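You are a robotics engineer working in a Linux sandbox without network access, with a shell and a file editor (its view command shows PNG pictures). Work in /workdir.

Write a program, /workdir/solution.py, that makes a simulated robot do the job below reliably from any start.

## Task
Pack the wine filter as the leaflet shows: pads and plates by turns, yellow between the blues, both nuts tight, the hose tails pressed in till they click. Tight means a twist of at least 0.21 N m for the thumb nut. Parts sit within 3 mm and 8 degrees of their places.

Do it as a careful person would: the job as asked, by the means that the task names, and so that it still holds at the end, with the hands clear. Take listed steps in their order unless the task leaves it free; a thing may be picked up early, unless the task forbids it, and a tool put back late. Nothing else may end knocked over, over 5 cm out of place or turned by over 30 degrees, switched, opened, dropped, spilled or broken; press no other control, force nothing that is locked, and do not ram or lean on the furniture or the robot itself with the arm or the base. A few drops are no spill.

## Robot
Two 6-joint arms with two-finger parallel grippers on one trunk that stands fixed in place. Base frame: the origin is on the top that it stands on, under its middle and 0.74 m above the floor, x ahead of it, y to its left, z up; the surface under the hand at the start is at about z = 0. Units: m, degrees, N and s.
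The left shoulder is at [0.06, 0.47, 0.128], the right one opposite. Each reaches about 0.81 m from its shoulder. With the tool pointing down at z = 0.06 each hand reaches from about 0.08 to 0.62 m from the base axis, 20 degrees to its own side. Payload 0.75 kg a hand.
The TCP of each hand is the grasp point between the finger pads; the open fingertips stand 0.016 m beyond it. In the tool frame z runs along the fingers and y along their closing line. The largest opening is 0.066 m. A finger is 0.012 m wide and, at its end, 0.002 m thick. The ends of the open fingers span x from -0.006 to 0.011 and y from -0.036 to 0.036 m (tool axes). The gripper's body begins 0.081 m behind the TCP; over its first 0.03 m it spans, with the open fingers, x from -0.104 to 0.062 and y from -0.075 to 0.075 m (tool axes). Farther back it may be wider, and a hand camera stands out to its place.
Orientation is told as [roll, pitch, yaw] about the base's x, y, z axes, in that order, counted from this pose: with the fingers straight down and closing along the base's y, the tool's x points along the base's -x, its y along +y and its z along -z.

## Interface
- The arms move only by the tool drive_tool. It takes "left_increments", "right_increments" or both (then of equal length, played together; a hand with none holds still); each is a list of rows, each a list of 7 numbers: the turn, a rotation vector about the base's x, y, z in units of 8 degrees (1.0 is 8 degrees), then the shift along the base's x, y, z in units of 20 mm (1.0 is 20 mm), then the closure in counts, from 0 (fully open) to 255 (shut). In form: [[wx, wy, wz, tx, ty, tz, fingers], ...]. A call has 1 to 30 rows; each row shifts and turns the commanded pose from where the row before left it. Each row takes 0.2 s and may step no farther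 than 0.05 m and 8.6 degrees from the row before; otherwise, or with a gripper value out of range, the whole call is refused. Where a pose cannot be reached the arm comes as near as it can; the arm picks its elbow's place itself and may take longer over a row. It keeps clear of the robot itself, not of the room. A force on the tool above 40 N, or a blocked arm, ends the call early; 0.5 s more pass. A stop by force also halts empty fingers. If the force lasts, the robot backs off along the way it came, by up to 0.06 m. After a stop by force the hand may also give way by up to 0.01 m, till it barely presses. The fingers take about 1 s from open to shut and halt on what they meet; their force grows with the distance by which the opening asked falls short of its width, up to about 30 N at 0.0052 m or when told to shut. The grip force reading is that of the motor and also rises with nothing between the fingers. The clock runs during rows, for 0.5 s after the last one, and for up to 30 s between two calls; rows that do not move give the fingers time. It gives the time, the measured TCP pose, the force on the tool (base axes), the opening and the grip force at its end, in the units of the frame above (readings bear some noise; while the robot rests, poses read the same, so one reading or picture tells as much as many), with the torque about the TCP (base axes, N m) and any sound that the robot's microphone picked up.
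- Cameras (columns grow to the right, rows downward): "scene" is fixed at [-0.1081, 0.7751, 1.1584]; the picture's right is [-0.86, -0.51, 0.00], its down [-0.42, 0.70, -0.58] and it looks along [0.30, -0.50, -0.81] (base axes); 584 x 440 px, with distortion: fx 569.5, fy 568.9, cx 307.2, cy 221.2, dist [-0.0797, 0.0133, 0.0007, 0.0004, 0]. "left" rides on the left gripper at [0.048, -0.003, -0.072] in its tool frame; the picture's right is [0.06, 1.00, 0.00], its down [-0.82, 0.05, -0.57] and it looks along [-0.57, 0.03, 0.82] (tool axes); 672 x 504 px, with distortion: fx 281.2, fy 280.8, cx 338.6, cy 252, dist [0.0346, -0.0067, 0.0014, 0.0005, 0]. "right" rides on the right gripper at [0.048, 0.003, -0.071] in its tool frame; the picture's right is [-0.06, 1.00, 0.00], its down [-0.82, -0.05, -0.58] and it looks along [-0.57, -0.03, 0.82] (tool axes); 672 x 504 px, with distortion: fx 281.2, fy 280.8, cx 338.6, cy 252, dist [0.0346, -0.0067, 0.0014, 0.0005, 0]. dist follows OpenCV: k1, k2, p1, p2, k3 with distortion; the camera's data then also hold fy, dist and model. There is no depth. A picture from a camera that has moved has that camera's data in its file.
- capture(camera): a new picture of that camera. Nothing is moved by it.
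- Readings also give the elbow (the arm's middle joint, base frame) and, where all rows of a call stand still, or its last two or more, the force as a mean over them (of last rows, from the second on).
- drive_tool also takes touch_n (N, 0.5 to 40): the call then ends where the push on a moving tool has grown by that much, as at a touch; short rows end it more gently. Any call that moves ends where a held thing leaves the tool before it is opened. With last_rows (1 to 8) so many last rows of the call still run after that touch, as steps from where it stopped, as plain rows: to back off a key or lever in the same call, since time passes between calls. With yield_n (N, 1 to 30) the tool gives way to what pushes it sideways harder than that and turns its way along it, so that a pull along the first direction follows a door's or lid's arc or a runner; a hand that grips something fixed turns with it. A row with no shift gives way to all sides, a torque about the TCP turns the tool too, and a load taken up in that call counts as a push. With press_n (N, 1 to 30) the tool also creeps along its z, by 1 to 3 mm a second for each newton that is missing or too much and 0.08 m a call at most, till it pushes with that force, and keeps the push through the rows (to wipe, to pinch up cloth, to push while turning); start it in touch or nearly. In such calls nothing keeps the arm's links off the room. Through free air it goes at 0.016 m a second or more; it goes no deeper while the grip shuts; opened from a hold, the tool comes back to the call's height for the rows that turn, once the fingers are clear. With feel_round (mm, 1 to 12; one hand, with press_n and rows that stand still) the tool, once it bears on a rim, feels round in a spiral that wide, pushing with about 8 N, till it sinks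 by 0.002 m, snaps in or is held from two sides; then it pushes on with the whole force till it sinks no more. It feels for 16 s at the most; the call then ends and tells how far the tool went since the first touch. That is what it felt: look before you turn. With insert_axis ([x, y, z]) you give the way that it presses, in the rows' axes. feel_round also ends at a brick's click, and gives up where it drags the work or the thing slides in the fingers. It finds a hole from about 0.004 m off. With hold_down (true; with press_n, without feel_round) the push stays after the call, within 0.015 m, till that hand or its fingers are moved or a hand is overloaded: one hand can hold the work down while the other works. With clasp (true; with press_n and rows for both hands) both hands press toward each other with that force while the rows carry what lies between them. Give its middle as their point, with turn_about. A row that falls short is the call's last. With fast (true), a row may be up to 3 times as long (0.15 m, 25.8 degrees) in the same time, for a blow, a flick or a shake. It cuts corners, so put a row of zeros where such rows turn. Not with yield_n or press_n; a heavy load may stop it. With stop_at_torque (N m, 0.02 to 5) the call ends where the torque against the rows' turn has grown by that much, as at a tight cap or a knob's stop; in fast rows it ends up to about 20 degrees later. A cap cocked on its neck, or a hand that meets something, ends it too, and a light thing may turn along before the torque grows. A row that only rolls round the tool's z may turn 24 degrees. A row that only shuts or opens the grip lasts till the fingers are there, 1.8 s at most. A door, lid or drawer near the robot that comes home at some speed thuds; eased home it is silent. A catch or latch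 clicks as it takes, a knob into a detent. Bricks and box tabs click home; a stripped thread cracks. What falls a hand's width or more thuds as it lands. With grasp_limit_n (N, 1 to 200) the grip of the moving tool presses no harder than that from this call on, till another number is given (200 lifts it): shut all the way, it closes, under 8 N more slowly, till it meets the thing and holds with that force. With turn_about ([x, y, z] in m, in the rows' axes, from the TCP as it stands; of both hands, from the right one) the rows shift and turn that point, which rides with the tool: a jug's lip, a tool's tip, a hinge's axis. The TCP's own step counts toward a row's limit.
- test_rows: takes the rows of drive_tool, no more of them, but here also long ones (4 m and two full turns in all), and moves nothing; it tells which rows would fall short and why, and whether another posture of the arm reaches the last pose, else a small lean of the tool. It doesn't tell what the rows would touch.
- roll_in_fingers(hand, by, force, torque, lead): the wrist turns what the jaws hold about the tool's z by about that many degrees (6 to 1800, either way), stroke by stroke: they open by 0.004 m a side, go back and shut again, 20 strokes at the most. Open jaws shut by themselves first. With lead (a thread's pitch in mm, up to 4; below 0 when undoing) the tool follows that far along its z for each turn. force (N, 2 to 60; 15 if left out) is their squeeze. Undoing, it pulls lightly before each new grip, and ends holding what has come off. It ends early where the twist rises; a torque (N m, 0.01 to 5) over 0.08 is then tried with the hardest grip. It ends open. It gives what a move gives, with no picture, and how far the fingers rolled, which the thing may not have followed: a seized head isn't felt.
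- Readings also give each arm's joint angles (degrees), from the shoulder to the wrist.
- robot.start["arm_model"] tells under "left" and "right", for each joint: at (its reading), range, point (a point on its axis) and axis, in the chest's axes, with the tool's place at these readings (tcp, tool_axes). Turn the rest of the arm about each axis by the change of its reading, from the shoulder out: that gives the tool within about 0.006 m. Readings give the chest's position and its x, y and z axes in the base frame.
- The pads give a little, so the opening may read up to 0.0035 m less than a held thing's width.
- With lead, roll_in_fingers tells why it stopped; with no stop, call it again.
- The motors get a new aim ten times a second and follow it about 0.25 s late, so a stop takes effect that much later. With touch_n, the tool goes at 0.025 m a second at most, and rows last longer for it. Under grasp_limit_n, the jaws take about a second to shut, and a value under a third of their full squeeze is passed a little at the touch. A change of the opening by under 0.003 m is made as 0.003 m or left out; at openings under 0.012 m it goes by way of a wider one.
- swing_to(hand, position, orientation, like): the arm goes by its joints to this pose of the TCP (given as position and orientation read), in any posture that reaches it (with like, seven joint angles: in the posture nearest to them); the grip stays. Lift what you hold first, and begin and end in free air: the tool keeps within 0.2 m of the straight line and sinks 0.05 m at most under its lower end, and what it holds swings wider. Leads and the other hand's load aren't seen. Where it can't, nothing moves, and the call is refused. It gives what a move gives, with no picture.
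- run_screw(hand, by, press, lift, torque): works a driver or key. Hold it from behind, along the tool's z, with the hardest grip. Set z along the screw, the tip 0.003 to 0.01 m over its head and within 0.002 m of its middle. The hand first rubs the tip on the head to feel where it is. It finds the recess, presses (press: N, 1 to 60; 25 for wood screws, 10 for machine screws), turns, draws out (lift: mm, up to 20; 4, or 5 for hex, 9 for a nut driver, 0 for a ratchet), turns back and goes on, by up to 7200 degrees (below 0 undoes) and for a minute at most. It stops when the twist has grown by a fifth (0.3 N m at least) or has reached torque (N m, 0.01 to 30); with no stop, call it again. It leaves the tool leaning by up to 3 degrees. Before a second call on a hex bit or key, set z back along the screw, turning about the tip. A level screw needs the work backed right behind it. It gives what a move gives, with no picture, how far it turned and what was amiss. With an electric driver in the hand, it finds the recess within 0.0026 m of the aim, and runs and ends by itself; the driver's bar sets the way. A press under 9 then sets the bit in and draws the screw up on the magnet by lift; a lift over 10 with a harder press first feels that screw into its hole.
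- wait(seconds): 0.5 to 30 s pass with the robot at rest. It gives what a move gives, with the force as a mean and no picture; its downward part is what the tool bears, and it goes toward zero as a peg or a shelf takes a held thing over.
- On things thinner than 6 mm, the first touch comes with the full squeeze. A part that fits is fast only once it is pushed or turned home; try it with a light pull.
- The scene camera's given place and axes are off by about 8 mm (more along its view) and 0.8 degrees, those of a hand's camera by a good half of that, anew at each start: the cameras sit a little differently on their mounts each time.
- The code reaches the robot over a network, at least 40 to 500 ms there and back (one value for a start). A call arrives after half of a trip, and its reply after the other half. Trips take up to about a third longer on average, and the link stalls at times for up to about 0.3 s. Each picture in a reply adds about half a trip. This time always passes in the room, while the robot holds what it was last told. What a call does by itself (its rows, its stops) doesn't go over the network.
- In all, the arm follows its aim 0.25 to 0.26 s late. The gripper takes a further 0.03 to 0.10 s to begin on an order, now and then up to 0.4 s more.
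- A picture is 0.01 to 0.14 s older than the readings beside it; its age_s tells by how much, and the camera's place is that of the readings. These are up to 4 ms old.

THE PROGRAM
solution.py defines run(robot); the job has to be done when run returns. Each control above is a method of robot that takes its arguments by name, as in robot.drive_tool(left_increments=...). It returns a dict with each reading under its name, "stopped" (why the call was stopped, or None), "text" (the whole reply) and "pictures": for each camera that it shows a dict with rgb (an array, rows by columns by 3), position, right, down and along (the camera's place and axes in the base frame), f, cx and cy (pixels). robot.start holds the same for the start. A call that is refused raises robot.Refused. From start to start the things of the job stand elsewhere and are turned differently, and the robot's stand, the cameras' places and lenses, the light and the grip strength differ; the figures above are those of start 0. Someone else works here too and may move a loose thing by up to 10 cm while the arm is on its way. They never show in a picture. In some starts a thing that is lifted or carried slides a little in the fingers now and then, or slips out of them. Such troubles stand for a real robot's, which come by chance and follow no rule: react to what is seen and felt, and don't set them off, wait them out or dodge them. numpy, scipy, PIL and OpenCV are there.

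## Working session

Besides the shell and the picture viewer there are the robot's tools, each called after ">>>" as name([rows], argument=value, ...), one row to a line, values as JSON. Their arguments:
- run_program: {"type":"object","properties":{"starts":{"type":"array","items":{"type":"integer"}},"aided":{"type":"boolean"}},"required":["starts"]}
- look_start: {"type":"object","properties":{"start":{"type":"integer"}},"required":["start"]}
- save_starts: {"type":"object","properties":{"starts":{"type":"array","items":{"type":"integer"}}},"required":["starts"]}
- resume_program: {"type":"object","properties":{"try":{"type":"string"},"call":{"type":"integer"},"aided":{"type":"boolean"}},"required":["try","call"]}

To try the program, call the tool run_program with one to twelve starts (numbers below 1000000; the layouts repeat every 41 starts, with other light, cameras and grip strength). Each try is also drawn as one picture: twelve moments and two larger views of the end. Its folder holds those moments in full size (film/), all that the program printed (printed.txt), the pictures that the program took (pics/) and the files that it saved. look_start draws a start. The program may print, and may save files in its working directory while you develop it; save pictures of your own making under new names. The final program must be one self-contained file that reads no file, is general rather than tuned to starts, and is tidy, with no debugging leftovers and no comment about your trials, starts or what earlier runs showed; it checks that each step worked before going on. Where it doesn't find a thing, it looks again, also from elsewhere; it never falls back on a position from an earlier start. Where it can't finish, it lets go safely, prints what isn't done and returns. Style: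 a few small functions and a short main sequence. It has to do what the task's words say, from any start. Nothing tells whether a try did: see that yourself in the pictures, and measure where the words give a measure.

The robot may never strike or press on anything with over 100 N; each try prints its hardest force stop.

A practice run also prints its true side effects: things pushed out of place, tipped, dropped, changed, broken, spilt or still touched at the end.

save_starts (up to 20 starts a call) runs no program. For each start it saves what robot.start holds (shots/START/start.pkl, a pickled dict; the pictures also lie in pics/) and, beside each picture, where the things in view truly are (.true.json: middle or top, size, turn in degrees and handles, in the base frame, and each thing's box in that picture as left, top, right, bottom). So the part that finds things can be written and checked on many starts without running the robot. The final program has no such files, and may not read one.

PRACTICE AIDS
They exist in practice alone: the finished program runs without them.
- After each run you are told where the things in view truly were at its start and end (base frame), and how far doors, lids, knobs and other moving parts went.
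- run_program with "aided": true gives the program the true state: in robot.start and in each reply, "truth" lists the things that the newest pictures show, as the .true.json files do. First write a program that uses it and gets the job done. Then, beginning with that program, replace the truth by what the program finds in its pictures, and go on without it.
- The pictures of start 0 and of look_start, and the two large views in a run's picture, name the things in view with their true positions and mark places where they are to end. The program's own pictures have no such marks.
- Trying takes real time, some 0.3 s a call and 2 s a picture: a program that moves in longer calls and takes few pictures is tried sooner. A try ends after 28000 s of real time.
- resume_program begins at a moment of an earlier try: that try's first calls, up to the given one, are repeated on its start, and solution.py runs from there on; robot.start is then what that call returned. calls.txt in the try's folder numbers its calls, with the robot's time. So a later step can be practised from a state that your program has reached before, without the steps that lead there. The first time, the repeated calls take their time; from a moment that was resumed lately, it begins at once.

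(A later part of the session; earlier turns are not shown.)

```bash
cd /workdir && cat src/d_arm.py src/e_bench.py
```

```text
# ---------------------------------------------------------------- arms

JOINTS = [0, 1, 3, 4, 5, 6]
ROW_UNITS = np.repeat([8 * DEG, 20 * MM], 3)
WIDEST = 66
STRAIGHT_ELBOW = 14 * DEG
STILL = np.zeros(6)


class Linkage(namedtuple("Linkage", "rest limits pivots axes tool")):
    """The geometry of an arm."""

    def forward(self, joints):
        """The tool's pose, and the twist that each joint gives it."""
        pose, axes, pivots = np.eye(4), [], []
        for axis, pivot, angle in zip(self.axes, self.pivots, joints - self.rest):
            axes.append(pose[:3, :3] @ axis)
            pivots.append(carry(pose, pivot))
            rotation = cv2.Rodrigues(axis * angle)[0]
            pose = pose @ pose_of(rotation, pivot - rotation @ pivot)
        pose = pose @ self.tool
        return pose, np.c_[axes, np.cross(axes, pose[:3, 3] - pivots)].T

    def inverse(self, pose, joints):
        for _ in range(25):
            reached, rates = self.forward(joints)
            step = np.linalg.solve(rates.T @ rates + 1e-5 * np.eye(6), rates.T @ twist(reached, pose))
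            joints = joints + step / max(1, 2 * abs(step[:5]).max())
            joints[2] = max(joints[2], STRAIGHT_ELBOW)
            if norm(step) < 1e-5:
                break
        return joints

    def posture(self, pose):
        return wrapped(self.inverse(pose, self.rest)).clip(*self.limits.T)

    def stretch(self, pose):
        """The distance from the shoulder to the wrist."""
        return norm(carry(pose @ inv(self.tool), self.pivots[4]) - self.pivots[1])

    def reaches(self, pose):
        """Whether the arm gets to the pose without standing straight, meeting its own foot or a joint's end."""
        to_foot = norm((carry(pose, HAND_ROOM.points) - self.pivots[0])[:, :2], axis=1).min()
        if not 0.218 < self.stretch(pose) < 0.594 or to_foot < 0.115:
            return False
        joints = self.posture(pose)
        room = np.minimum(joints - self.limits[:, 0], self.limits[:, 1] - joints)
        return norm(twist(self.forward(joints)[0], pose)) < MM and min(room.min(), joints[4]) > 9 * DEG

    def path(self, start, end, pace):
        """Postures, a row apart, that take the tool straight from one posture to another."""
        first = self.forward(start)[0]
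        way = twist(first, self.forward(end)[0])
        if abs(end[5] - start[5]) > 100 * DEG:
            middle = (start + end) / 2
            middle = self.inverse(pose_of(self.forward(middle)[0][:3, :3], first[:3, 3] + way[3:] / 2), middle)
            return self.path(start, middle, pace) + self.path(middle, end, pace)
        count = 1 + int(max(norm(way[:3]) / (5 * DEG), norm(way[3:]) / (24 * MM)) / pace)
        postures = [self.inverse(nudged(first, way * part), start + (end - start) * part)
                    for part in np.linspace(0, 1, count + 1)]
        return [joints for before, after in zip(postures, postures[1:])
                for joints in np.linspace(before, after, 2 + int(abs(after - before)[:5].max() / (9 * DEG)))[1:]]

    def friction(self, joints):
        """The band within which the joints' commands may lie off them without moving them."""
        reach = norm((self.forward(joints)[0][:3, 3] - self.pivots[1])[:2])
        return -np.array([0.12, 3 * reach, 0.3, 0.1, 0.1, 0.1]) * DEG, np.array([0.12, 0.1, 0.3, 0.1, 0.1, 0.1]) * DEG

    def corrected(self, offsets, stand):
        return self._replace(rest=self.rest - offsets, pivots=carry(stand, self.pivots),
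                             axes=self.axes @ stand[:3, :3].T, tool=stand @ self.tool)


class Arm:
    """An arm that makes up for its joints' friction and learns its errors from sights of the filter."""

    # Likely sizes of the errors: the joints' zeros, the camera's mount, the arm's stand.
    ERRORS = np.r_[np.array([1.5, 0.7, 0.7, 3, 3, 2]) * DEG, doubt(0.5, 0.5, 1, 0.5), 2 * DEG, 0.02, 0.02]

    def __init__(self, robot, side):
        self.robot, self.side, self.sign = robot, side, 1 if side == "left" else -1
        model, chest = robot.start["arm_model"][side], np.array(robot.start["chest position"])
        at, limits, pivots, axes = (np.array(model[key])[JOINTS] for key in ("at", "range", "point", "axis"))
        self.told = self.true = Linkage(at * DEG, limits * DEG, pivots + chest, axes / norm(axes, axis=1)[:, None],
                                        pose_of(squared_up(np.transpose(model["tool_axes"])), model["tcp"] + chest))
        self.slack, self.closure, self.sounds = np.zeros(6), 0, ""
        self.errors, self.stand, self.sightings = 0 * self.ERRORS, np.eye(4), []
        self.home = shift(0.27, self.sign * 0.38, 0.2) @ DOWN
        self.note(robot.start)
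        picture = robot.start["pictures"][side]
        self.told_mount = inv(self.pose) @ camera_pose(picture)
        self.mount = self.first_mount = true_mount(View(picture, self.told_mount), self.width)
        self.wood = table_tint(View(picture, self.pose @ self.mount, finger_bodies(self.width).solids_at(self.pose)))

    @property
    def pose(self):
        return self.true.forward(self.joints)[0]

    def note(self, reply):
        position, angles, joints, width, self.force, self.moment = (np.array(reply[f"{self.side}_{key}"]) for key in (
            "position", "orientation", "joint angles", "grip_width", "wrist_force", "moment"))
        pose = pose_of(Rotation.from_euler("xyz", angles * DEG).as_matrix(), position) @ DOWN
        self.joints, self.width = self.told.inverse(pose, joints[JOINTS] * DEG), float(width) / MM
        self.sounds += str(reply.get("heard", ""))

    def look(self):
        picture = self.robot.capture(camera=self.side)["pictures"][self.side]
        self.joints = self.told.inverse(camera_pose(picture) @ inv(self.told_mount), self.joints)
        return View(picture, self.pose @ self.mount, finger_bodies(self.width).solids_at(self.pose), self.wood)

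    def learn(self, view, sight, place):
        """Corrects the arm's errors by a sight of the filter, which stands fixed at a place."""
        play = lever(place[:3, 3] - self.pose[:3, 3]) * doubt(0.1, 0.1, 0.25, 0.25)
        weight = inv(4 * sight.covariance + play @ play.T)
        self.sightings.append((self.joints, inv(view.pose) @ sight.pose, weight))
        self.adjust(place)

    def adjust(self, place):
        for outlier in (1e9, 50, 20, 20):
            knowledge, pull = np.diag(self.ERRORS ** -2), -self.errors / self.ERRORS ** 2
            for joints, seen, weight in self.sightings:
                pose, rates = self.true.forward(joints)
                miss = twist(pose @ self.mount @ seen, place)
                rates = np.c_[lever(place[:3, 3] - pose[:3, 3]) @ np.c_[rates, np.kron(np.eye(2), pose[:3, :3])],
                              lever(place[:3, 3])[:, 2:5]]
                weighted = rates.T @ weight / (1 + miss @ weight @ miss / outlier)
                knowledge, pull = knowledge + weighted @ rates, pull + weighted @ miss
            self.errors = self.errors + np.linalg.solve(knowledge, pull)
            self.stand = level(*self.errors[13:], 0, self.errors[12])
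            self.true = self.told.corrected(self.errors[:6], self.stand)
            self.mount = nudged(np.eye(4), self.errors[6:12]) @ self.first_mount

    def distance(self, place):
        return norm(place[:2, 3] - self.true.pivots[1][:2])

    def bearing(self, place):
        return np.arctan2(*(place[:3, 3] - self.true.pivots[1])[1::-1])

    def holds(self, kind):
        return self.closure == 255 and -4 < self.width - kind.width < 2

    def drive(self, steps, **options):
        """Plays twists as rows, and tells why the call was stopped, if it was."""
        rows = [[*map(float, step / ROW_UNITS), self.closure] for step in [*steps, STILL]]
        reply = self.robot.drive_tool(**{f"{self.side}_increments": rows}, **options)
        self.note(reply)
        if "measured one" in str(reply["stopped"]):
            self.slack = np.zeros(6)
        return reply["stopped"]

    def open_to(self, width, force=200):
        self.closure = int(round(255 * np.clip(1 - width / WIDEST, 0, 1)))
        self.drive([STILL] * 2, grasp_limit_n=force)

    def ease(self):
        """Takes back the commands' lead, which would make the hand creep upward when it is shaken."""
        self.drive([twist(self.told.forward(self.joints + self.slack)[0], self.told.forward(self.joints)[0])])
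        self.slack = np.zeros(6)

    def roll(self, degrees, step, **options):
        """Turns the wrist alone, clockwise as seen along the fingers, by so many degrees a row at most."""
        count = 1 + int(abs(degrees) / step)
        axis = self.told.forward(self.joints + self.slack)[0][:3, 2]
        return self.drive([np.r_[axis * degrees * DEG / count, 0, 0, 0]] * count, **options)

    def follow(self, path):
        """Runs through postures, leading each joint by as much as its friction holds it back."""
        aim, steps = self.told.forward(self.joints + self.slack)[0], []
        for before, joints in zip([self.joints, *path], path):
            self.slack = np.clip(self.slack + 8 * (joints - before), *self.told.friction(joints))
            step = twist(aim, self.told.forward(joints + self.slack)[0])
            parts = 1 + int(max(norm(step[:3]) / (8 * DEG), norm(step[3:]) / 0.045))
            aim, steps = nudged(aim, step), steps + [step / parts] * parts
        for first in range(0, len(steps), 29):
            stopped = self.drive(steps[first:first + 29])
            if stopped:
                raise Trouble(stopped)

    def move(self, *poses, pace=1.0):
        postures = [self.joints, *map(self.true.posture, poses)]
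        self.follow(sum((self.true.path(*ends, pace) for ends in zip(postures, postures[1:])), []))

    def settle(self, pose, tolerance):
        """Moves to the pose again and again, till the jerky joints rest near enough or the hand bears on something."""
        for _ in range(8):
            if (abs(twist(self.pose, pose)) < tolerance).all():
                break
            self.move(pose)
            if self.force[2] > 13 and self.pose[2, 3] > pose[2, 3]:
                break

    def wiggle_to(self, pose):
        """Goes slowly to the pose while the wrist circles a little, so that a hole finds its rod."""
        part, phase = np.arange(1, 25) / 24, np.arange(1, 25) * 2 * np.pi / 7
        circles = np.c_[np.zeros((24, 3)), np.sin(phase), np.cos(phase), 0.7 * np.sin(0.61 * phase)]
        size = 0.45 * DEG * np.minimum(3 * part, 8 * (1 - part)).clip(max=1)
        way = self.true.inverse(pose, self.joints) - self.joints
        self.follow(list(self.joints + np.outer(part, way) + size[:, None] * circles))

    def drawn_in(self, pose):
        """The pose, shifted toward the shoulder till it is within reach."""
        inward = self.true.pivots[1][:2] - pose[:2, 3]
        poses = [shift(*inward * part) @ pose for part in np.arange(0, 0.4, 0.01)]
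        return next((pose for pose in poses if self.true.stretch(pose) < 0.6), pose)

    def vantage(self, place, distance):
        """A pose, as upright as can be reached, from which the tool points at a place and has its heading."""
        away = self.bearing(place)
        poses = [level(*place[:3, 3], away) @ turn("y", -lean * DEG) @ turn("z", heading(place) - away) @ DOWN
                 @ shift(z=-distance) for lean in range(0, 70, 10)]
        return next(filter(self.true.reaches, poses), None)


# ---------------------------------------------------------------- the bench: both arms and what they know

# A seat is a part's place along and above the filter (mm), and the height at which the part meets its rod or socket.
Seat = namedtuple("Seat", "kind x z mouth")
Plan = namedtuple("Plan", "arm grip place goal")
SPOTS = [shift(x, side * y) for side in (1, -1)
         for x, y in ((0.2, 0.08), (0.33, 0.08), (0.12, 0.3), (0.25, 0.3), (0.38, 0.3), (0.5, 0.33))]


class Bench:
    def __init__(self, robot):
        self.arms = [Arm(robot, "left"), Arm(robot, "right")]
        self.arm, self.filter = self.arms[0], None
        self.hints = {kind.name: [] for kind in KINDS}
        self.obstacles = POLE.points

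    def place_of(self, seat):
        return self.filter @ shift(seat.x * MM, 0, seat.z * MM)

    def add_obstacle(self, kind, place):
        self.obstacles = np.r_[self.obstacles, carry(place, kind.shape.outline(np.ones(3))[:, :3])]

    def clear(self, pose, width=WIDEST):
        """Whether the hand has room at the pose."""
        points = carry(inv(pose), self.obstacles)
        return not (carry(pose, GRIPPER.points)[:, 2].min() < 12 * MM or GRIPPER.contains(points, 5 * MM)
                    or finger_bodies(width).contains(points, MM))

    def travel(self, arm, goal):
        """Takes a hand to a pose, over the top of everything and in front of the leaflet, with the other one aside."""
        for other in self.arms:
            if other is not arm and goal is not arm.home and apart(other.pose, other.home) > 0.04:
                self.travel(other, other.home)
        height = self.obstacles[len(POLE.points):, 2].max(initial=ROD_TOP * MM) + 0.05
        front = (arm.pose if self.filter is None else self.filter)[0, 3] + 0.06
        stops = [arm.drawn_in(pose_of(pose[:3, :3], (min(pose[0, 3], front), pose[1, 3], max(pose[2, 3], height))))
                 for pose in (arm.pose, goal)]
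        short = (abs(twist(arm.pose, goal)) < doubt(12, 12, 20, 1000)).all()
        self.arm = arm
        arm.move(*() if short else stops, arm.drawn_in(goal))

    def look_at(self, place, distance, arms=()):
        """A picture from the nearest hand that can get over the place, or None."""
        for arm in sorted(arms or self.arms, key=lambda arm: arm.distance(place)):
            pose = arm.vantage(place, distance)
            if pose is not None and self.clear(pose):
                self.travel(arm, pose)
                return arm.look()
        return None

    def search(self, kind, near, arms=()):
        """A picture of a loose thing of the kind, and its fit. Pictures at hand come first; doubts get a closer look."""
        hints = self.hints[kind.name]
        for yaw, spot in itertools.product((0, 60, -60), [near, *sorted(SPOTS, key=lambda spot: apart(spot, near))]):
            hints.sort(key=lambda hint: -apart(hint[1], near))
            while hints:
                view, guess = hints.pop()
                found = self.loose(view, kind, guess, 0.66)
                if found:
                    hints[:] = [hint for hint in hints if apart(hint[1], found.pose) > (10 + 0.8 * kind.width) * MM]
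                if found and kind is not FILTER and (found.support < 0.8 or found.count < 60 or tilt(found.pose) > 8 * DEG):
                    over_leaflet = np.clip(1.5 * (found.pose - self.filter)[0, 3], 0.08 if kind.round else 0.16, 0.26)
                    view = self.look_at(level(*found.pose[:2, 3], 0.02, yaw * DEG), over_leaflet)
                    found = view and self.loose(view, kind, found.pose, 0.66 if kind.round else 0.72)
                if found:
                    return view, found
            view = self.look_at(level(*spot[:2, 3], 0.03, yaw * DEG), 0.26, arms)
            for other in KINDS if view else ():
                if (other is FILTER) == (kind is FILTER):
                    self.hints[other.name] += [(view, guess) for guess in guesses(view, other)]
        raise Trouble(f"no {kind.name} is to be seen")

    def loose(self, view, kind, guess, least):
        """Locates a thing, but does not take the filter for a part, nor the pressure plate for a pad."""
        found = locate(view, kind, guess, least)
        if not found or kind is FILTER:
            return found
        local = inv(self.filter) @ found.pose
        over_filter = (abs(local[:2, 3]) < (0.1, 0.04)).all()
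        if over_filter and (kind.round or abs(wrapped(heading(local), np.pi)) < 5 * DEG):
            return None
        return None if kind is PAD and identify(view, PRESSURE, found.pose @ shift(z=-8 * MM), ROUGH, 0.72) else found

    def calibrate(self, arm):
        """Shows the filter to the arm from several sides. The first arm also settles where the filter stands."""
        self.hints[FILTER.name].clear()
        view, sight = self.search(FILTER, shift(arm.pose[0, 3]) if self.filter is None else self.filter, [arm])
        if self.filter is None:
            self.filter = level(*sight.pose[:2, 3], 0, heading(sight.pose) % np.pi)
        if sight.pose[:3, 0] @ self.filter[:3, 0] < 0:
            sight = sight._replace(pose=sight.pose @ turn("z", np.pi))
        arm.learn(view, sight, self.filter)
        for yaw, x, distance in ((0, 0, 0.18), (75, 50, 0.14), (0, 72, 0.1), (0, -50, 0.1), (-90, -50, 0.14), (-90, 0, 0.09)):
            aim = self.filter @ level(arm.sign * x * MM, -0.02 * (yaw == 0), 0.05, (arm.sign * yaw - 90) * DEG)
            view = self.look_at(aim, distance, [arm])
            sight = view and identify(view, FILTER, self.filter, doubt(2, 2.5, 6, 6), 0.6)
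            if sight:
                arm.learn(view, sight, self.filter)
        if len(arm.sightings) < 4:
            raise Trouble(f"the {arm.side} hand could not see the filter well")
        if arm is self.arms[0]:
            self.filter = inv(arm.stand) @ self.filter
            arm.adjust(self.filter)
            self.add_obstacle(FILTER, self.filter)

    def plans(self, kind, place, goal, rise=0.025):
        """The hands and grips that reach a part at both poses: upright and in the middle first."""
        def usable(arm, hand):
            hand = kept_above(hand, 0, kind.width)
            return arm.true.reaches(shift(z=rise) @ hand) and arm.true.reaches(hand) and self.clear(hand, opening(kind))

        options = []
        for arm in sorted(self.arms, key=lambda arm: max(arm.distance(place), arm.distance(goal))):
            starts = alike(kind, place, 0 if kind.round else arm.sign * np.pi / 2)[:3]
            ways = (range(-60, 61, 12), [0]) if kind.round else (range(0, 49, 8), range(-60, 61, 15))
            for start, lean, along in itertools.product(starts, *ways):
                grip = grip_on(kind, lean, along)
                options.append((round(np.hypot(tilt(start @ grip @ DOWN) / DEG, lean) + abs(along)), arm, grip, start))
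        for _, arm, grip, start in sorted(options, key=lambda option: option[0]):
            if usable(arm, start @ grip):
                ends = alike(kind, goal, 0 if kind.round else heading(start))
                yield from itertools.islice((Plan(arm, grip, start, end) for end in ends if usable(arm, end @ grip)), 1)


def opening(kind):
    return min(kind.width + 14, WIDEST)


def grip_on(kind, lean=0, along=0):
    """The tool's pose on a part, leaning by so many degrees and so many mm from its middle."""
    return (shift(along * MM, 0, (kind.fingertips + 5) * MM) @ turn("y", lean * DEG) @ DOWN
            @ shift(0 if kind is NUT else -FINGER_X * MM, 0, (5 - FINGER_END) * MM))


def alike(kind, pose, yaw):
    """Poses in which the part looks the same and lies level across; those that head nearest to the yaw come first."""
    if not kind.round:
        angles = 0, np.pi
    elif tilt(pose) < DEG:
        angles = np.radians(range(0, 360, 15)) + yaw - heading(pose)
    else:
        angles = np.radians([0, 180]) + np.arctan2(pose[2, 1], pose[2, 0])
    return sorted((pose @ turn("z", angle) for angle in angles), key=lambda pose: abs(wrapped(heading(pose) - yaw)))


def kept_above(pose, floor, width):
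    """The tool's pose, raised if need be till its fingertips are above a height."""
    return shift(z=max(0, floor + MM / 2 - carry(pose, finger_edges(width).points)[:, 2].min())) @ pose


def levelled(kind, pose):
    """The pose without a tilt that is too small to be believed."""
    middle = shift(z=kind.thickness / 2 * MM)
    upright = level(*(pose @ middle)[:3, 3], heading(pose)) @ inv(middle)
    return upright if tilt(pose) < (8 if kind.round else 3) * DEG else pose
```

```bash
cd /workdir && cat src/f_steps.py; cat tmp/x_log.py tmp/x_drop.py tmp/base.py tmp/sub.py
```

```text
# ---------------------------------------------------------------- taking a part and putting it on

def pick(bench, kind, plan):
    """Looks at the part twice on the way down, grips it, and gives its pose in the tool's frame."""
    arm, grip, place, _ = plan
    arm.open_to(opening(kind))
    spread = doubt(6, 4, 8, 8) if tilt(place) > DEG else ROUGH
    for height in (80, 25):
        bench.travel(arm, shift(z=height * MM) @ place @ grip)
        found = identify(arm.look(), kind, place, spread, 0.55 if kind.round else 0.68)
        if not found:
            raise Trouble("it is not where it was seen")
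        place, spread = levelled(kind, found.pose), doubt(np.clip(tilt(found.pose) / DEG, 1.5, 6), 2.5, 3, 3)
    hand = kept_above(place @ grip, 0, kind.width)
    arm.settle(shift(z=22 * MM) @ hand, doubt(1, 0.6, 1, 3))
    arm.move(shift(z=3 * MM) @ hand, pace=0.25)
    arm.settle(hand, doubt(1, 0.6, 1, 1.2))
    if norm(twist(arm.pose, hand)[3:]) > 7 * MM:
        raise Trouble("the hand did not get down to it")
    arm.open_to(0, 15 if kind is PAD else 200)
    if not arm.holds(kind):
        raise Trouble("the fingers did not close on it")
    return inv(arm.pose) @ place


def in_hand(arm, kind, held):
    """The part's pose in the tool's frame, measured anew: it may have slid or swung in the fingers."""
    view = arm.look()
    view.move_to(arm.mount)
    slid, swung = (fit(view, kind.shape, held, np.r_[np.array([0.4, swing, 0.4]) * DEG, np.array([along, 0.8, 5]) * MM])
                   for swing, along in ((0.5 if kind.round else 1.5, 3), (7, 7)))
    found = swung if swung.support > slid.support + 0.06 else slid
    if not arm.holds(kind) or found.support < 0.45:
        raise Trouble("it does not sit in the fingers")
    return found.pose


def socket_seen(bench, arm, held, goal):
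    """The goal, shifted as far as the pressure plate is seen to lie off the filter's middle."""
    view, plate = arm.look(), bench.place_of(STACK[-1])
    view.blockers += TAIL.shape.solids_at(arm.pose @ held)
    found = fit(view, PRESSURE.shape, plate, doubt(0.3, 0.5, 1.5, 1.5))
    return shift(*(found.pose - plate)[:2, 3]) @ goal if found.support > 0.5 else goal


def insert(bench, arm, seat, goal, held):
    """Carries the part over its rods or socket and works it on; gives its pose in the tool's frame."""
    def at(height, aside=(0, 0)):
        return shift(*aside, (seat.mouth + height) * MM - goal[2, 3]) @ goal @ inv(held)

    arm.move(arm.drawn_in(shift(z=0.03) @ arm.pose), pace=0.5)
    bench.travel(arm, at(22))
    held = in_hand(arm, seat.kind, held)
    if seat.kind is TAIL:
        goal = socket_seen(bench, arm, held, goal)
    for aside in np.array([(0, 0), (0, 0), (1, 0), (-1, 0), (0, 1), (0, -1), (1, 1), (-1, -1), (1, -1), (-1, 1)]) * 1.4 * MM:
        with contextlib.suppress(Trouble):
            arm.move(at(7, aside), pace=0.2)
            arm.settle(at(3, aside), doubt(1, 3, 0.5, 1.5) if seat.kind.round else doubt(0.8, 0.25, 0.5, 1.5))
            arm.wiggle_to(at(-9, aside))
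        held = in_hand(arm, seat.kind, held)
        ends = np.array([(ROD_X, 0, 0), (-ROD_X, 0, 0)]) * MM * (not seat.kind.round)
        if carry(arm.pose @ held, ends)[:, 2].max() < (seat.mouth - 3.5) * MM:
            return held
    raise Trouble("it would not go on")


def lower(bench, arm, seat, goal, held):
    """Takes the part down its rods as far as the hand has room, and lets go."""
    hand = kept_above(shift(z=3 * MM) @ level(*goal[:2, 3], seat.z * MM, heading(goal)) @ inv(held), (seat.z + 4) * MM, arm.width)
    while hand[2, 3] < arm.pose[2, 3] and not bench.clear(hand, opening(seat.kind)):
        hand = shift(z=2 * MM) @ hand
    if hand[2, 3] < arm.pose[2, 3] - 4 * MM:
        arm.move(hand, pace=0.3)


def let_go(arm):
    arm.open_to(arm.width + 16)
    for _ in range(2):
        with contextlib.suppress(Trouble):
            return arm.move(arm.drawn_in(shift(z=max(0.03, 0.145 - arm.pose[2, 3])) @ arm.pose), pace=0.6)


def sighted(bench, seat, height):
    """Where the part is, if it is on its rods or in its socket; it is looked for near a height (mm)."""
    goal = shift(z=(height - seat.z) * MM) @ bench.place_of(seat)
    for yaw in (None, 0, 45):
        view = bench.arm.look() if yaw is None else bench.look_at(level(*goal[:2, 3], 0.1, yaw * DEG), 0.06)
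        found = view and identify(view, seat.kind, goal, doubt(0.5 if seat.kind.round else 2, 1, 1.5, 4))
        if found and apart(found.pose, goal) < 4 * MM:
            return found.pose
    return None


def draw_nearer(bench, kind, place):
    """Hooks the shut fingers behind a part that lies too far out to be gripped, and draws it in."""
    arm = min(bench.arms, key=lambda arm: arm.distance(place))
    away = arm.bearing(place)
    if not kind.round:
        away += wrapped(heading(place) + np.pi / 2 - away, np.pi)
    behind = level(*place[:3, 3], away) @ shift((kind.width / 2 + 24) * MM)
    hook = arm.vantage(behind, FINGER_END * MM)
    if arm.distance(place) < 0.5 or hook is None or not bench.clear(hook, 0):
        raise Trouble("no hand can get at it")
    hook = kept_above(hook, MM, 0)
    arm.open_to(4)
    bench.travel(arm, shift(z=0.03) @ hook)
    arm.settle(hook, doubt(3, 3, 3, 1.5))
    arm.move(shift(*-0.06 * behind[:2, 0]) @ hook, pace=0.25)
    raise Trouble("it had to be drawn nearer")


def bring(bench, seat, place, choice):
    """Takes the part from its place to its seat. If it will not go on, it is laid back."""
    goal = shift(z=(seat.mouth - 9 - seat.z) * MM) @ bench.place_of(seat)
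    plans = list(itertools.islice(bench.plans(seat.kind, place, goal), choice))
    if not plans:
        draw_nearer(bench, seat.kind, place)
    plan = plans[-1]
    arm, held = plan.arm, pick(bench, seat.kind, plan)
    taken_from = arm.pose @ held
    try:
        held = insert(bench, arm, seat, plan.goal, held)
    except Trouble:
        if arm.holds(seat.kind):
            bench.travel(arm, shift(z=0.03) @ taken_from @ inv(held))
            arm.move(shift(z=4 * MM) @ taken_from @ inv(held), pace=0.25)
        raise
    lower(bench, arm, seat, plan.goal, held)


def put_on(bench, seat):
    kind, goal = seat.kind, bench.place_of(seat)
    near = shift(-0.1) @ goal if kind.round else shift(0.15, 0.3 if kind is PAD else -0.3)
    for choice in (1, 1, 1, 2, 4, 1, 8, 16):
        place = levelled(kind, bench.search(kind, near)[1].pose)
        try:
            bring(bench, seat, place, choice)
        except Trouble as trouble:
            print(f"{kind.name}: {trouble}")
            near = bench.arm.pose
            for hints in bench.hints.values():
                hints.clear()
        let_go(bench.arm)
        pose = sighted(bench, seat, seat.z) if apart(bench.arm.pose, goal) < 0.05 else None
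        if pose is not None and -2.5 * MM < (pose - goal)[2, 3] < 5 * MM:
            return bench.add_obstacle(kind, goal)
    raise Trouble(f"the {kind.name} could not be put on")


# ---------------------------------------------------------------- nuts and hose tails

STROKE = 320
TWIST = 0.33


def take_hold(bench, seat, kind, height):
    """Brings an open hand, as upright as may be, over a part that is on the filter."""
    place = shift(z=(height - seat.z) * MM) @ bench.place_of(seat)
    plan = next(bench.plans(kind, place, place, rise=0), None)
    if not plan:
        raise Trouble(f"no hand can get at the {kind.name}")
    plan.arm.open_to(opening(kind))
    bench.travel(plan.arm, shift(z=0.028) @ plan.place @ plan.grip)
    return plan


def grip_nut(bench, arm, seat, height, ahead, force):
    """Turns the open hand back till it has so many degrees ahead of it, and grips the nut. Gives the nut's height."""
    arm.open_to(opening(NUT))
    arm.roll(STROKE / 2 + arm.sign * arm.joints[5] / DEG - ahead, 23)
    nut = shift(z=(height - seat.z) * MM) @ bench.place_of(seat)
    found = identify(arm.look(), NUT, nut, doubt(0.3, 1, 1.5, 2), 0.45)
    if not found:
        raise Trouble("the nut is not on its rod")
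    hand = level(*found.pose[:3, 3], heading(arm.pose @ DOWN)) @ shift(z=2 * MM) @ grip_on(NUT)
    arm.settle(hand, doubt(1.5, 5, 0.9, 1.7))
    arm.open_to(0, force)
    arm.ease()
    return found.pose[2, 3] / MM


def run_down(bench, seat):
    """Spins the nut with a light grip till it lies on its washer."""
    arm, height = take_hold(bench, seat, NUT, seat.z).arm, seat.z
    for _ in range(16):
        height = grip_nut(bench, arm, seat, height, STROKE, 12)
        if "torque" in str(arm.roll(STROKE, 14, stop_at_torque=0.09)) and height < NUT_HOME + 2.2:
            return let_go(arm)
    raise Trouble("the nut does not run down")


def tighten(bench, seat):
    """Turns the nut on in small steps with the full grip, till the wrist reads the twist with some to spare."""
    arm = take_hold(bench, seat, NUT, NUT_HOME).arm
    for _ in range(4):
        grip_nut(bench, arm, seat, NUT_HOME, STROKE / 2 + 30, 200)
        twists = [0, 0, 0]
        for _ in range(28):
            arm.roll(5 if twists[-1] > TWIST / 2 else 10, 4)
            twists.append(arm.moment[2])
            if np.mean(twists[-3:]) > TWIST:
                print(f"thumb nut: tight at {np.mean(twists[-3:]):.2f} N m")
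                return let_go(arm)
            if -arm.sign * arm.joints[5] > STROKE / 2 * DEG:
                break
    raise Trouble("the nut does not come tight")


def press_home(bench, seat):
    """Holds the tail by its barb, with the fingertips on its collar, and pushes till it clicks."""
    barb = TAIL._replace(width=11, fingertips=25)
    for force in (16, 28, 30, 30):
        if "snap" in bench.arm.sounds:
            break
        arm, grip, place, _ = take_hold(bench, seat, barb, seat.z)
        found = identify(arm.look(), TAIL, place, doubt(1, 1, 1.5, 2), 0.45)
        if not found:
            raise Trouble("the hose tail is not in its socket")
        arm.move(shift(z=4 * MM) @ levelled(TAIL, found.pose) @ grip, pace=0.3)
        arm.settle(levelled(TAIL, found.pose) @ grip, doubt(1, 5, 0.7, 1.5))
        arm.open_to(0)
        for rows, push in ((14, force), (4, 1)):
            arm.drive([STILL] * rows, press_n=push, insert_axis=[0, 0, -1])
        let_go(arm)
    if "snap" not in bench.arm.sounds:
        raise Trouble("the hose tail did not click")
    bench.arm.sounds = ""


# ---------------------------------------------------------------- the job

LAYERS = PAD, BLUE, PAD, YELLOW, PAD, BLUE, PAD, PRESSURE
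LEVELS = BED_TOP + np.cumsum([0] + [kind.thickness for kind in LAYERS])
NUT_HOME = LEVELS[-1] + WASHER.thickness
STACK = [Seat(kind, 0, z, ROD_TOP) for kind, z in zip(LAYERS, LEVELS)]
WASHERS = [Seat(WASHER, x, LEVELS[-1], ROD_TOP) for x in (ROD_X, -ROD_X)]
NUTS = [Seat(NUT, x, THREAD_TOP, ROD_TOP) for x in (ROD_X, -ROD_X)]
TAILS = [Seat(TAIL, x, LEVELS[-1] + 1.5, LEVELS[-1] + 12) for x in (SOCKET_X, -SOCKET_X)]
STEPS = ([(put_on, seat) for seat in STACK + WASHERS]
         + [(step, seat) for seat in NUTS for step in (put_on, run_down)] + [(tighten, seat) for seat in NUTS[::-1]]
         + [(step, seat) for seat in TAILS for step in (put_on, press_home)])


def run(robot):
    bench, to_do = Bench(robot), list(STEPS)
    try:
        for arm in bench.arms:
            bench.calibrate(arm)
        while to_do:
            step, seat = to_do[0]
            step(bench, seat)
            to_do.pop(0)
        print("The filter is packed.")
    except (Trouble, robot.Refused) as trouble:
        print(f"Stopped: {trouble}. Not done:", "; ".join(f"{step.__name__} {seat.kind.name}" for step, seat in to_do))
        let_go(bench.arm)
    for arm in bench.arms:
        with contextlib.suppress(Trouble):
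            bench.travel(arm, arm.home)


# ================= development logging
import pickle, time, sys
np.set_printoptions(suppress=True,precision=2,linewidth=170)
def fmt(t): return '['+' '.join(f'{v:.1f}' for v in t[:3]/DEG)+' | '+' '.join(f'{v:.1f}' for v in t[3:]/MM)+']'
def pf(p): return f'({p[0,3]/MM:.1f} {p[1,3]/MM:.1f} {p[2,3]/MM:.1f} h{heading(p)/DEG:.0f} t{tilt(p)/DEG:.1f})'
LOG=open('log.txt','w'); N=dict(calls=0,t=0,views=0); BENCH=[]
def log(*a): _print(f"{N['calls']:4d} {N['t']:6.0f}",*a,file=LOG,flush=True)
_print=print
def print(*a): _print(f"[{N['calls']}]",*a); log('PRINT',*a)
class Spy:
    def __init__(s,r): s.r=r; s.start=r.start; s.Refused=r.Refused
    def __getattr__(s,name):
        def call(**kw):
            rep=getattr(s.r,name)(**kw); N['calls']+=1; N['t']=rep.get('time_s',N['t'])
            if rep.get('stopped') or rep.get('heard'): log('  REPLY',rep.get('stopped'),'heard',rep.get('heard'))
            if rep.get('heard') and 'snap' not in str(rep['heard']): print('heard',rep['heard'])
            N['truth']=rep.get('truth') or N.get('truth')
            return rep
        return call
def wrap(owner,name,after=None,before=None):
    f=owner[name] if isinstance(owner,dict) else getattr(owner,name)
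    @functools.wraps(f)
    def g(*a,**k):
        if before: before(*a,**k)
        r=f(*a,**k)
        if after: after(r,*a,**k)
        return r
    owner.__setitem__(name,g) if isinstance(owner,dict) else setattr(owner,name,g)
    return g
import os; os.makedirs('v',exist_ok=True)
VF=open('views.pk','wb')
def _look(v,arm):
    v.n=N['views']; N['views']+=1
    pickle.dump(('view',v.n,dict(jpg=cv2.imencode('.jpg',v.rgb.astype(np.uint8)[...,::-1],[1,93])[1],f=v.focal[0],fy=v.focal[1],cx=v.centre[0],cy=v.centre[1],dist=v.dist,pose=v.pose,blockers=v.blockers,wood=v.wood,tool=arm.pose,mount=arm.mount,side=arm.side,truth=N.get('truth'),call=N['calls'])),VF); VF.flush()
wrap(Arm,'look',_look)
def _fit(r,view,shape,guess,spread):
    k=next((k for k in KINDS if k.shape is shape),None)
    if k and hasattr(view,'n'):
        who=sys._getframe(2).f_code.co_name; who=sys._getframe(3).f_code.co_name if who in('identify','<genexpr>') else who
        if who=='locate': return
        log(f'  v{view.n}',who,k.name.split()[-1],pf(r.pose),'d',fmt(twist(guess,r.pose)),f's{r.support:.2f} n{r.count:.0f}')
        pickle.dump(('fit',view.n,dict(kind=k.name,fit=r.pose,guess=guess,spread=spread,pose=view.pose,who=who,support=r.support)),VF)
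G=globals(); wrap(G,'fit',_fit)
def _locate(r,view,k,guess,least):
    if r:
        log(f'  v{view.n} search',k.name.split()[-1],pf(r.pose),'d',fmt(twist(guess,r.pose)),f's{r.support:.2f} n{r.count:.0f}')
        pickle.dump(('fit',view.n,dict(kind=k.name,fit=r.pose,guess=guess,spread=ROUGH,pose=view.pose,who='search',support=r.support)),VF)
wrap(G,'locate',_locate)
def _plan(r): log('  plan',r.arm.side,'lean',round(np.arctan2(-r.grip[0,2],-r.grip[2,2])/DEG),'x',round(r.grip[0,3]/MM),pf(r.place),pf(r.goal))
wrap(G,'pick',before=lambda b,k,p:_plan(p)); wrap(G,'take_hold',lambda r,*a:_plan(r))
wrap(Bench,'calibrate',lambda r,b,a:log('  errors',a.side,a.errors[:9]/DEG,a.errors[9:12]/MM,pf(a.stand),'filter',pf(b.filter)))
wrap(Arm,'roll',lambda r,a,d,s,**k:log(f'  roll {d:.0f} j6 {a.joints[5]/DEG:.0f} m {a.moment[2]:.2f} f',a.force,f'w{a.width:.1f}',pf(a.pose)) if a.closure==255 else 0)
wrap(Arm,'wiggle_to',lambda r,a,p:log('  wiggled',fmt(twist(p,a.pose)),a.force))
wrap(Arm,'settle',lambda r,a,p,t:log('  UNSETTLED',fmt(twist(p,a.pose)),a.force) if (abs(twist(p,a.pose))>t).any() else 0)
wrap(Arm,'open_to',lambda r,a,w,f=0:log(f'  shut {a.width:.1f}',a.force) if w==0 else 0)
wrap(G,'pick',lambda r,b,k,p:log('  picked',fmt(twist(inv(p.grip),r))))
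def snapshot(b,i):
    pickle.dump(('state',N['calls'],dict(step=i,filter=b.filter,obstacles=b.obstacles,arm=b.arms.index(b.arm),arms=[{k:(tuple(v) if isinstance(v,Linkage) else v) for k,v in a.__dict__.items() if k!='robot'} for a in b.arms])),VF); VF.flush()
def _step(i,f):
    @functools.wraps(f)
    def g(b,s): log('STEP',i,f.__name__,s.kind.name,s.x,f'real {time.time()-T0:.0f}'); snapshot(b,i); return f(b,s)
    return g
T0=time.time()
STEPS=[(_step(i,f),s) for i,(f,s) in enumerate(STEPS)]
_run=run
def run(robot): _run(Spy(robot))


# ================= development: let each part fall once after lifting it
_insert=insert; DROPPED=set()
def insert(bench, arm, seat, goal, held):
    key=(seat.kind.name,seat.x,seat.z)
    if key not in DROPPED and (seat.kind.round or seat.z in (LEVELS[0],LEVELS[3],LEVELS[6],LEVELS[7])):
        DROPPED.add(key)
        arm.move(arm.drawn_in(shift(z=0.03) @ arm.pose), pace=0.5)
        arm.open_to(arm.width+10); arm.open_to(0)
        raise Trouble('TEST DROP')
    return _insert(bench, arm, seat, goal, held)
import sys,time,glob,os; sys.path.insert(0,'/workdir/tmp')
from lib import *
from mont import *
from dbg import *
exec(compile(''.join(open(f).read() for f in sorted(glob.glob('/workdir/src/[a-m]_*.py'))),'src','exec'))
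np.set_printoptions(suppress=True,precision=2,linewidth=160)
def load(run):
    V=[]
    for f in sorted(glob.glob(f'/workdir/runs/{run}/views*.pkl'),key=lambda f:int(f.split('views')[-1][:-4])): V+=pickle.load(open(f,'rb'))
    return V
def view_of(d): return View(dict(d,rgb=cv2.imdecode(d['png'],1)),d['pose'],d['blockers'])
KD={k.name:k for k in KINDS}
def show(d,s=1,box=None,label=''):
    v=view_of(d); sh=KD[d['kind']].shape if 'kind' in d else FILTER.shape if 'top' in d else None
    return overlay(v,[(sh,d['fit'])] if sh and d.get('fit') is not None else [],s,box,label+' '+d['tag'])
def scan(V,make,values,sp=None):
    sp=doubt(1,1,2,2) if sp is None else sp
    vs=[view_of(d) for d in V]
    print(' '.join(f'{x:g}:{np.mean([refine([v],make(x),d["fit"],d["fit"],sp,reaches=(3,2,2,2)).support for v,d in zip(vs,V)]):.3f}' for x in values))
def scan_fixed(V,make,values):
    vs=[view_of(d) for d in V]; o=[]
    for x in values:
        m=[matches([v],make(x),d['fit'],2,()) for v,d in zip(vs,V)]
        off=np.concatenate([a[1] for a in m]); cl=np.concatenate([a[2] for a in m])
        o.append(f'{x:g}:{np.mean(np.minimum(2*cl,1)*np.exp(-off**2)):.2f}')
    print(*o)
def optimise(V,make,p,names,rounds=4,sp=None):
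    """Gauss-Newton on shape parameters with free pose per view"""
    sp=doubt(2,2,5,5) if sp is None else sp
    vs=[view_of(d) if 'png' in d else d['view'] for d in V]; poses=[d['fit'] for d in V]; p=dict(p)
    for it in range(rounds):
        H=np.eye(len(names))/3**2; g=np.zeros(len(names)); sup=[]
        S=make(**p); Sd=[make(**{**p,n:p[n]+1e-3}) for n in names]
        for i,v in enumerate(vs):
            f=refine([v],S,poses[i],poses[i],sp,reaches=(3,2,2)); poses[i]=T=f.pose; sup.append(f.support)
            eye=carry(inv(T),v.pose[:3,3]); E=S.outline(eye); pts=carry(T,E[:,:3]); seen=v.sees(pts,S.solids_at(T))
            P,px,n=v.edges_of(S,T); off,cl=v.nearest_edges(px,n,3 if it<2 else 2); A=v.slopes(P,n,T[:3,3])
            B=np.array([((v.project(carry(T,s.outline(eye)[:,:3]))[seen]-px)*n).sum(1)/1e-3 if len(s.outline(eye))==len(E) else 0*off for s in Sd]).T
            w=cl/(1+(off/(2 if it<2 else 1))**2)**2
            Hi=inv((A.T*w)@A+np.diag(sp**-2.)); C=(B.T*w)@A
            H+=(B.T*w)@B-C@Hi@C.T; g+=(B.T*w)@off-C@Hi@((A.T*w)@off)
        d=np.linalg.solve(H,g)
        for n,x in zip(names,d): p[n]+=x
        print(round(np.mean(sup),3),{n:round(float(p[n]),2) for n in names})
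    print('sd',np.sqrt(np.diag(inv(H)))); return p,poses

class Fake:
    def __init__(s,start): s.start=start
def start_views(n):
    S=pickle.load(open(f'/workdir/shots/{n}/start.pkl','rb')); out=[]; th={}
    for c in('scene','left','right'):
        for t in json.load(open(f'/workdir/shots/{n}/pics/000_{c}.true.json'))['things']: th[t['name'],tuple(t['centre'])]=t
    for h in('left','right'):
        p=S['pictures'][h]; out.append(View(p,camera_pose(p),finger_bodies(66).solids_at(Tread(S,h))))
    return out,list(th.values()),S
def tpose(t): return level(*t['centre'][:2],t['foot_top_z'][0],t['yaw']*DEG)

def views_of(run):
    V={};F={};S=[]; f=open(f'/workdir/runs/{run}/views.pk','rb')
    while True:
        try: t,n,d=pickle.load(f)
        except Exception: break
        if t=='view': V[n]=d
        elif t=='fit': F.setdefault(n,[]).append(d)
        else: S.append((n,d))
    return V,F,S
def vw(d): return View(dict(d,rgb=cv2.imdecode(d['jpg'],1)[...,::-1]),d['pose'],d['blockers'],d['wood'])
def ov(view,items,s=1,box=None,label=''):
    im=cv2.resize(view.rgb[...,::-1].astype(np.uint8),None,fx=s,fy=s,interpolation=cv2.INTER_CUBIC)
    for shape,pose in items:
        pts,px,n=view.edges_of(shape,pose)
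        if not len(px): continue
        off,cl=view.nearest_edges(px,n,2)
        for p,o,c in zip(px,off,cl):
            cv2.circle(im,(int((p[0]+.5)*s),int((p[1]+.5)*s)),1,(0,255,0) if c>.3 and abs(o)<.5 else (0,255,255) if c>.3 and abs(o)<1.1 else (255,0,255),-1)
    if box is not None: im=im[int(box[1]*s):int(box[3]*s),int(box[0]*s):int(box[2]*s)].copy()
    cv2.putText(im,label,(4,16),0,.55,(255,255,0),2); return im
def sv(run,ns,cols=2,s=1,box=None,fits=True,out='/workdir/tmp/o.png'):
    V,F,_=views_of(run); ims=[]
    for n in ns:
        v=vw(V[n]); fs=F.get(n,[])[-1:] if fits else []
        if fs: v.move_to(fs[0]['pose'])
        ims.append(ov(v,[(KD[f['kind']].shape,f['fit']) for f in fs],s,box,f'{run} v{n}'))
    if out: mont(ims,cols,out)
    return ims
def restore(b,st):
    b.filter,b.obstacles=st['filter'],st['obstacles']
    for a,d in zip(b.arms,st['arms']): a.__dict__.update({k:Linkage(*v) if k in('told','true') else v for k,v in d.items()})
def sub(f,*pairs):
    s=open(f).read()
    for a,b in pairs:
        assert s.count(a)==1,(f,a,s.count(a)); s=s.replace(a,b)
    open(f,'w').write(s)
```

```bash
cd /workdir && ls runs | tail -12; for s in 14 43 44; do echo == $s; grep -n "search washer\|search tail\|search nut" runs/031_start$s/log.txt | head -40; done; cat tmp/an24.py
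```

```text
028_start4129
028_start500235
028_start777028
028_start902039
029_start33
030_start33
031_start14
031_start42
031_start43
031_start44
031_start45
031_start48
== 14
173: 334    656   v71 search washer (521.6 -105.4 13.0 h-23 t71.6) d [12.4 71.1 -21.9 | -8.4 8.6 2.0] s0.82 n72
174: 336    664   v77 search washer (520.7 -109.4 15.3 h-24 t70.4) d [-0.4 -1.1 -0.4 | -0.9 -4.0 2.3] s0.76 n73
176: 350    692   v78 search washer (721.8 -159.5 9.3 h-30 t48.3) d [7.3 48.4 -30.7 | -4.2 0.5 -1.7] s0.79 n69
177: 356    716   v81 search washer (562.4 -109.3 13.7 h-17 t82.9) d [14.3 81.9 -12.4 | -7.6 6.7 2.7] s0.89 n90
178: 358    723   v81 search washer (593.7 -285.9 12.8 h92 t83.3) d [-64.5 65.1 75.2 | -0.3 6.1 1.8] s0.75 n71
179: 360    730   v83 search washer (582.4 -292.1 9.8 h87 t86.3) d [-3.0 0.4 -5.0 | -11.2 -6.3 -3.1] s0.77 n68
183: 369    754   v85 search washer (587.4 -126.3 13.7 h-12 t77.1) d [10.1 76.5 -8.9 | -10.6 5.7 2.7] s0.85 n86
184: 371    761   v85 search washer (769.8 -277.7 12.4 h-35 t18.4) d [3.8 18.3 -34.8 | -0.2 2.3 1.4] s0.73 n62
185: 373    769   v85 search washer (776.0 -317.5 12.5 h88 t91.5) d [-68.2 72.4 68.5 | 2.0 8.5 1.5] s0.81 n74
186: 377    784   v89 search washer (729.1 -298.4 13.3 h91 t85.9) d [-68.1 64.1 70.5 | 1.1 5.6 2.3] s0.84 n84
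187: 379    792   v90 search washer (734.5 -302.9 14.5 h-1 t50.4) d [30.5 -25.3 -89.1 | 5.4 -4.6 1.2] s0.81 n75
190: 385    810   v91 search washer (781.3 -426.2 15.4 h-2 t44.5) d [3.3 44.3 -1.2 | 5.3 1.8 4.4] s0.80 n73
191: 387    817   v91 search washer (782.8 -491.0 15.6 h-7 t40.5) d [10.3 39.2 -4.1 | 6.8 3.0 4.6] s0.74 n64
192: 391    832   v94 search washer (608.1 -126.7 13.3 h-8 t71.1) d [6.3 70.8 -5.7 | -9.9 7.3 2.3] s0.84 n58
193: 393    839   v95 search washer (610.2 -132.2 13.7 h-8 t67.3) d [-0.4 -3.7 -0.6 | 2.2 -5.5 0.5] s0.69 n43
196: 399    858   v96 search washer (750.1 -122.8 16.3 h-4 t46.9) d [5.3 46.6 -2.0 | 6.1 1.2 5.3] s0.82 n76
197: 401    866   v96 search washer (736.4 -179.8 16.0 h-5 t47.8) d [7.2 47.3 -3.0 | 6.4 0.2 5.0] s0.74 n75
198: 403    874   v96 search washer (746.2 -241.9 10.6 h-5 t46.2) d [6.4 45.8 -2.5 | -1.8 0.1 -0.4] s0.79 n80
199: 405    882   v96 search washer (729.9 -287.9 5.9 h-6 t46.7) d [7.8 46.1 -3.0 | -6.1 8.1 -5.1] s0.79 n72
200: 407    890   v100 search washer (731.6 -283.2 15.1 h-90 t97.7) d [36.7 42.3 -75.5 | 1.6 4.6 9.2] s0.73 n67
203: 413    907   v101 search washer (772.8 -444.9 10.0 h-5 t43.5) d [6.4 43.0 -2.5 | -3.2 -0.9 -1.0] s0.74 n72
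204: 415    916   v101 search washer (783.3 -493.9 17.6 h0 t43.5) d [-0.3 43.5 0.1 | 7.3 0.1 6.6] s0.88 n79
205: 419    931   v104 search washer (608.4 -107.9 12.4 h-9 t72.2) d [7.2 71.9 -6.5 | -9.6 4.1 1.4] s0.75 n54
206: 421    938   v105 search washer (611.5 -96.2 17.7 h-9 t69.8) d [-0.4 -2.4 0.1 | 3.2 11.7 5.3] s0.68 n42
209: 429    964   v107 search washer (610.0 -101.8 12.9 h-20 t75.4) d [11.0 75.0 -19.3 | -8.0 6.2 1.9] s0.72 n62
210: 431    971   v108 search washer (611.2 -102.8 13.0 h-9 t66.9) d [2.7 -9.5 11.7 | 1.2 -1.1 0.0] s0.74 n62
213: 437    989   v109 search washer (773.9 -340.0 15.5 h-64 t37.2) d [11.5 37.6 -64.5 | 1.9 -4.0 4.5] s0.78 n74
214: 443   1012   v112 search washer (615.6 -61.5 11.9 h-20 t77.5) d [11.2 77.2 -18.7 | -6.4 2.5 0.9] s0.73 n63
215: 445   1019   v112 search washer (607.6 -92.5 12.9 h-8 t72.0) d [6.4 71.8 -5.7 | -10.4 5.5 1.9] s0.77 n56
216: 447   1025   v114 search washer (610.6 -90.9 15.4 h-8 t68.8) d [-0.4 -3.2 -0.7 | 3.0 1.6 2.5] s0.72 n45
== 43
173: 324    636   v72 search washer (492.6 -11.2 14.2 h-16 t78.5) d [13.0 77.6 -11.4 | -7.4 4.8 3.2] s0.83 n70
174: 326    644   v78 search washer (494.8 -11.6 13.3 h-18 t75.0) d [-6.8 -1.6 -1.9 | 2.2 -0.4 -0.9] s0.74 n47
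177: 340    679   v79 search washer (652.3 -116.0 16.8 h-34 t72.0) d [21.1 69.9 -29.7 | 4.3 -0.0 5.8] s0.76 n34
178: 343    695   v79 search washer (634.2 -158.6 16.5 h-31 t41.6) d [6.5 41.7 -31.7 | 4.2 -2.6 5.5] s0.76 n68
179: 345    702   v81 search washer (641.9 -176.4 11.1 h96 t81.8) d [-19.7 46.1 119.6 | 7.7 -17.8 -5.4] s0.74 n71
182: 351    721   v82 search washer (597.4 -147.3 13.3 h95 t83.6) d [-67.4 63.4 77.4 | -0.6 8.7 2.3] s0.80 n78
183: 353    727   v83 search washer (596.3 -140.7 13.2 h97 t81.3) d [2.8 -5.1 2.1 | -1.1 6.6 -0.1] s0.72 n73
186: 359    746   v84 search washer (599.2 -146.2 13.5 h93 t84.4) d [-68.6 61.6 72.5 | -0.8 7.8 2.5] s0.82 n83
187: 361    752   v85 search washer (596.9 -137.7 13.2 h97 t81.5) d [3.0 -0.7 4.1 | -2.2 8.4 -0.2] s0.71 n72
190: 367    771   v86 search washer (578.5 -97.9 13.0 h95 t82.7) d [-68.8 59.2 74.4 | -1.5 6.1 2.0] s0.91 n92
191: 369    778   v87 search washer (578.0 -85.2 15.0 h107 t77.7) d [3.1 10.4 11.3 | -0.5 12.6 2.0] s0.72 n67
194: 375    797   v88 search washer (600.8 -99.0 14.3 h91 t84.0) d [-66.7 62.6 71.1 | 0.8 7.0 3.3] s0.91 n92
195: 377    803   v88 search washer (535.1 77.6 12.2 h-18 t75.0) d [8.6 74.9 -17.3 | -8.9 3.6 1.2] s0.73 n65
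196: 380    815   v88 search washer (653.4 -230.0 8.6 h-25 t47.2) d [-0.7 47.7 -28.0 | -6.6 0.0 -2.4] s0.79 n68
197: 383    827   v91 search washer (651.1 -232.7 10.7 h-4 t55.4) d [17.3 5.0 19.6 | -2.3 -2.7 2.1] s0.79 n72
200: 392    861   v93 search washer (623.3 -462.9 8.5 h-18 t53.1) d [-8.3 52.9 -24.2 | -6.7 3.1 -2.5] s0.79 n67
201: 396    877   v95 search washer (652.1 -249.8 9.9 h17 t46.0) d [13.7 44.3 23.8 | -3.9 2.2 -1.1] s0.72 n62
202: 398    884   v96 search washer (650.8 -243.0 14.1 h-6 t66.1) d [-21.5 21.9 -17.7 | -1.4 6.8 4.2] s0.74 n50
205: 408    919   v98 search washer (644.3 -300.8 9.2 h17 t51.1) d [11.1 50.2 23.8 | -5.7 1.2 -1.8] s0.72 n60
206: 410    926   v99 search washer (643.3 -300.8 12.9 h-6 t64.4) d [-19.2 14.3 -19.6 | -1.0 0.0 3.7] s0.80 n75
== 44
171: 336    728   v73 search washer (621.3 -71.1 10.8 h-12 t70.4) d [9.8 69.8 -9.0 | -10.7 2.9 -0.2] s0.81 n51
172: 338    736   v73 search washer (473.1 -308.1 10.7 h142 t45.1) d [-54.8 20.9 133.8 | 1.1 1.9 -0.3] s0.73 n62
173: 340    743   v73 search washer (750.8 -261.7 12.3 h91 t87.5) d [-67.2 68.3 72.5 | 0.8 2.3 1.3] s0.85 n80
174: 342    750   v81 search washer (760.1 -262.4 17.1 h-3 t51.9) d [28.3 -28.1 -91.5 | 9.3 -0.7 4.8] s0.73 n68
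176: 346    760   v82 search washer (658.9 -250.3 11.6 h101 t82.1) d [-70.2 59.3 81.9 | -5.1 5.7 0.6] s0.75 n65
177: 348    766   v83 search washer (649.7 -259.5 6.8 h93 t85.2) d [-3.2 0.2 -7.5 | -9.2 -9.2 -4.8] s0.70 n61
180: 354    785   v84 search washer (763.1 -247.7 14.0 h94 t85.9) d [-68.7 65.4 75.6 | 3.1 4.3 3.0] s0.84 n84
181: 356    792   v84 search washer (779.1 -484.4 17.2 h-3 t44.0) d [4.4 43.8 -1.6 | 7.1 -0.4 6.2] s0.86 n83
182: 359    804   v84 search washer (763.5 -532.3 9.7 h-24 t44.0) d [-3.0 44.4 -27.8 | -4.5 -0.3 -1.3] s0.74 n69
183: 361    812   v87 search washer (762.2 -534.7 11.8 h-2 t52.3) d [16.4 6.3 21.3 | -1.3 -2.5 2.1] s0.78 n71
exec(open('tmp/base.py').read())
# all search fits of round parts: compare best upright and best tipped
rows=[]
for run in sorted(glob.glob('runs/02[58]_*')):
    run=os.path.basename(run); V,F,S=views_of(run)
    for n,fs in F.items():
        for f in fs:
            k=KD[f['kind']]
            if f['who']=='search' and k.round and (tilt(f['fit'])>8*DEG or f['support']<.76):
                v=vw(V[n]); g=f['guess']; up=identify(v,k,level(*g[:3,3]),ROUGH,0.3)
                r=refine(v,k.shape,f['fit'],f['fit'],ROUGH)
                sc=lambda x:x.support**2*x.count if x else 0
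                print(run,n,k.name,f'tilt {tilt(r.pose)/DEG:.0f} s{r.support:.2f} up s{up.support if up else 0:.2f} t{tilt(up.pose)/DEG if up else 0:.0f} ratio {sc(up)/sc(r):.2f}')
```

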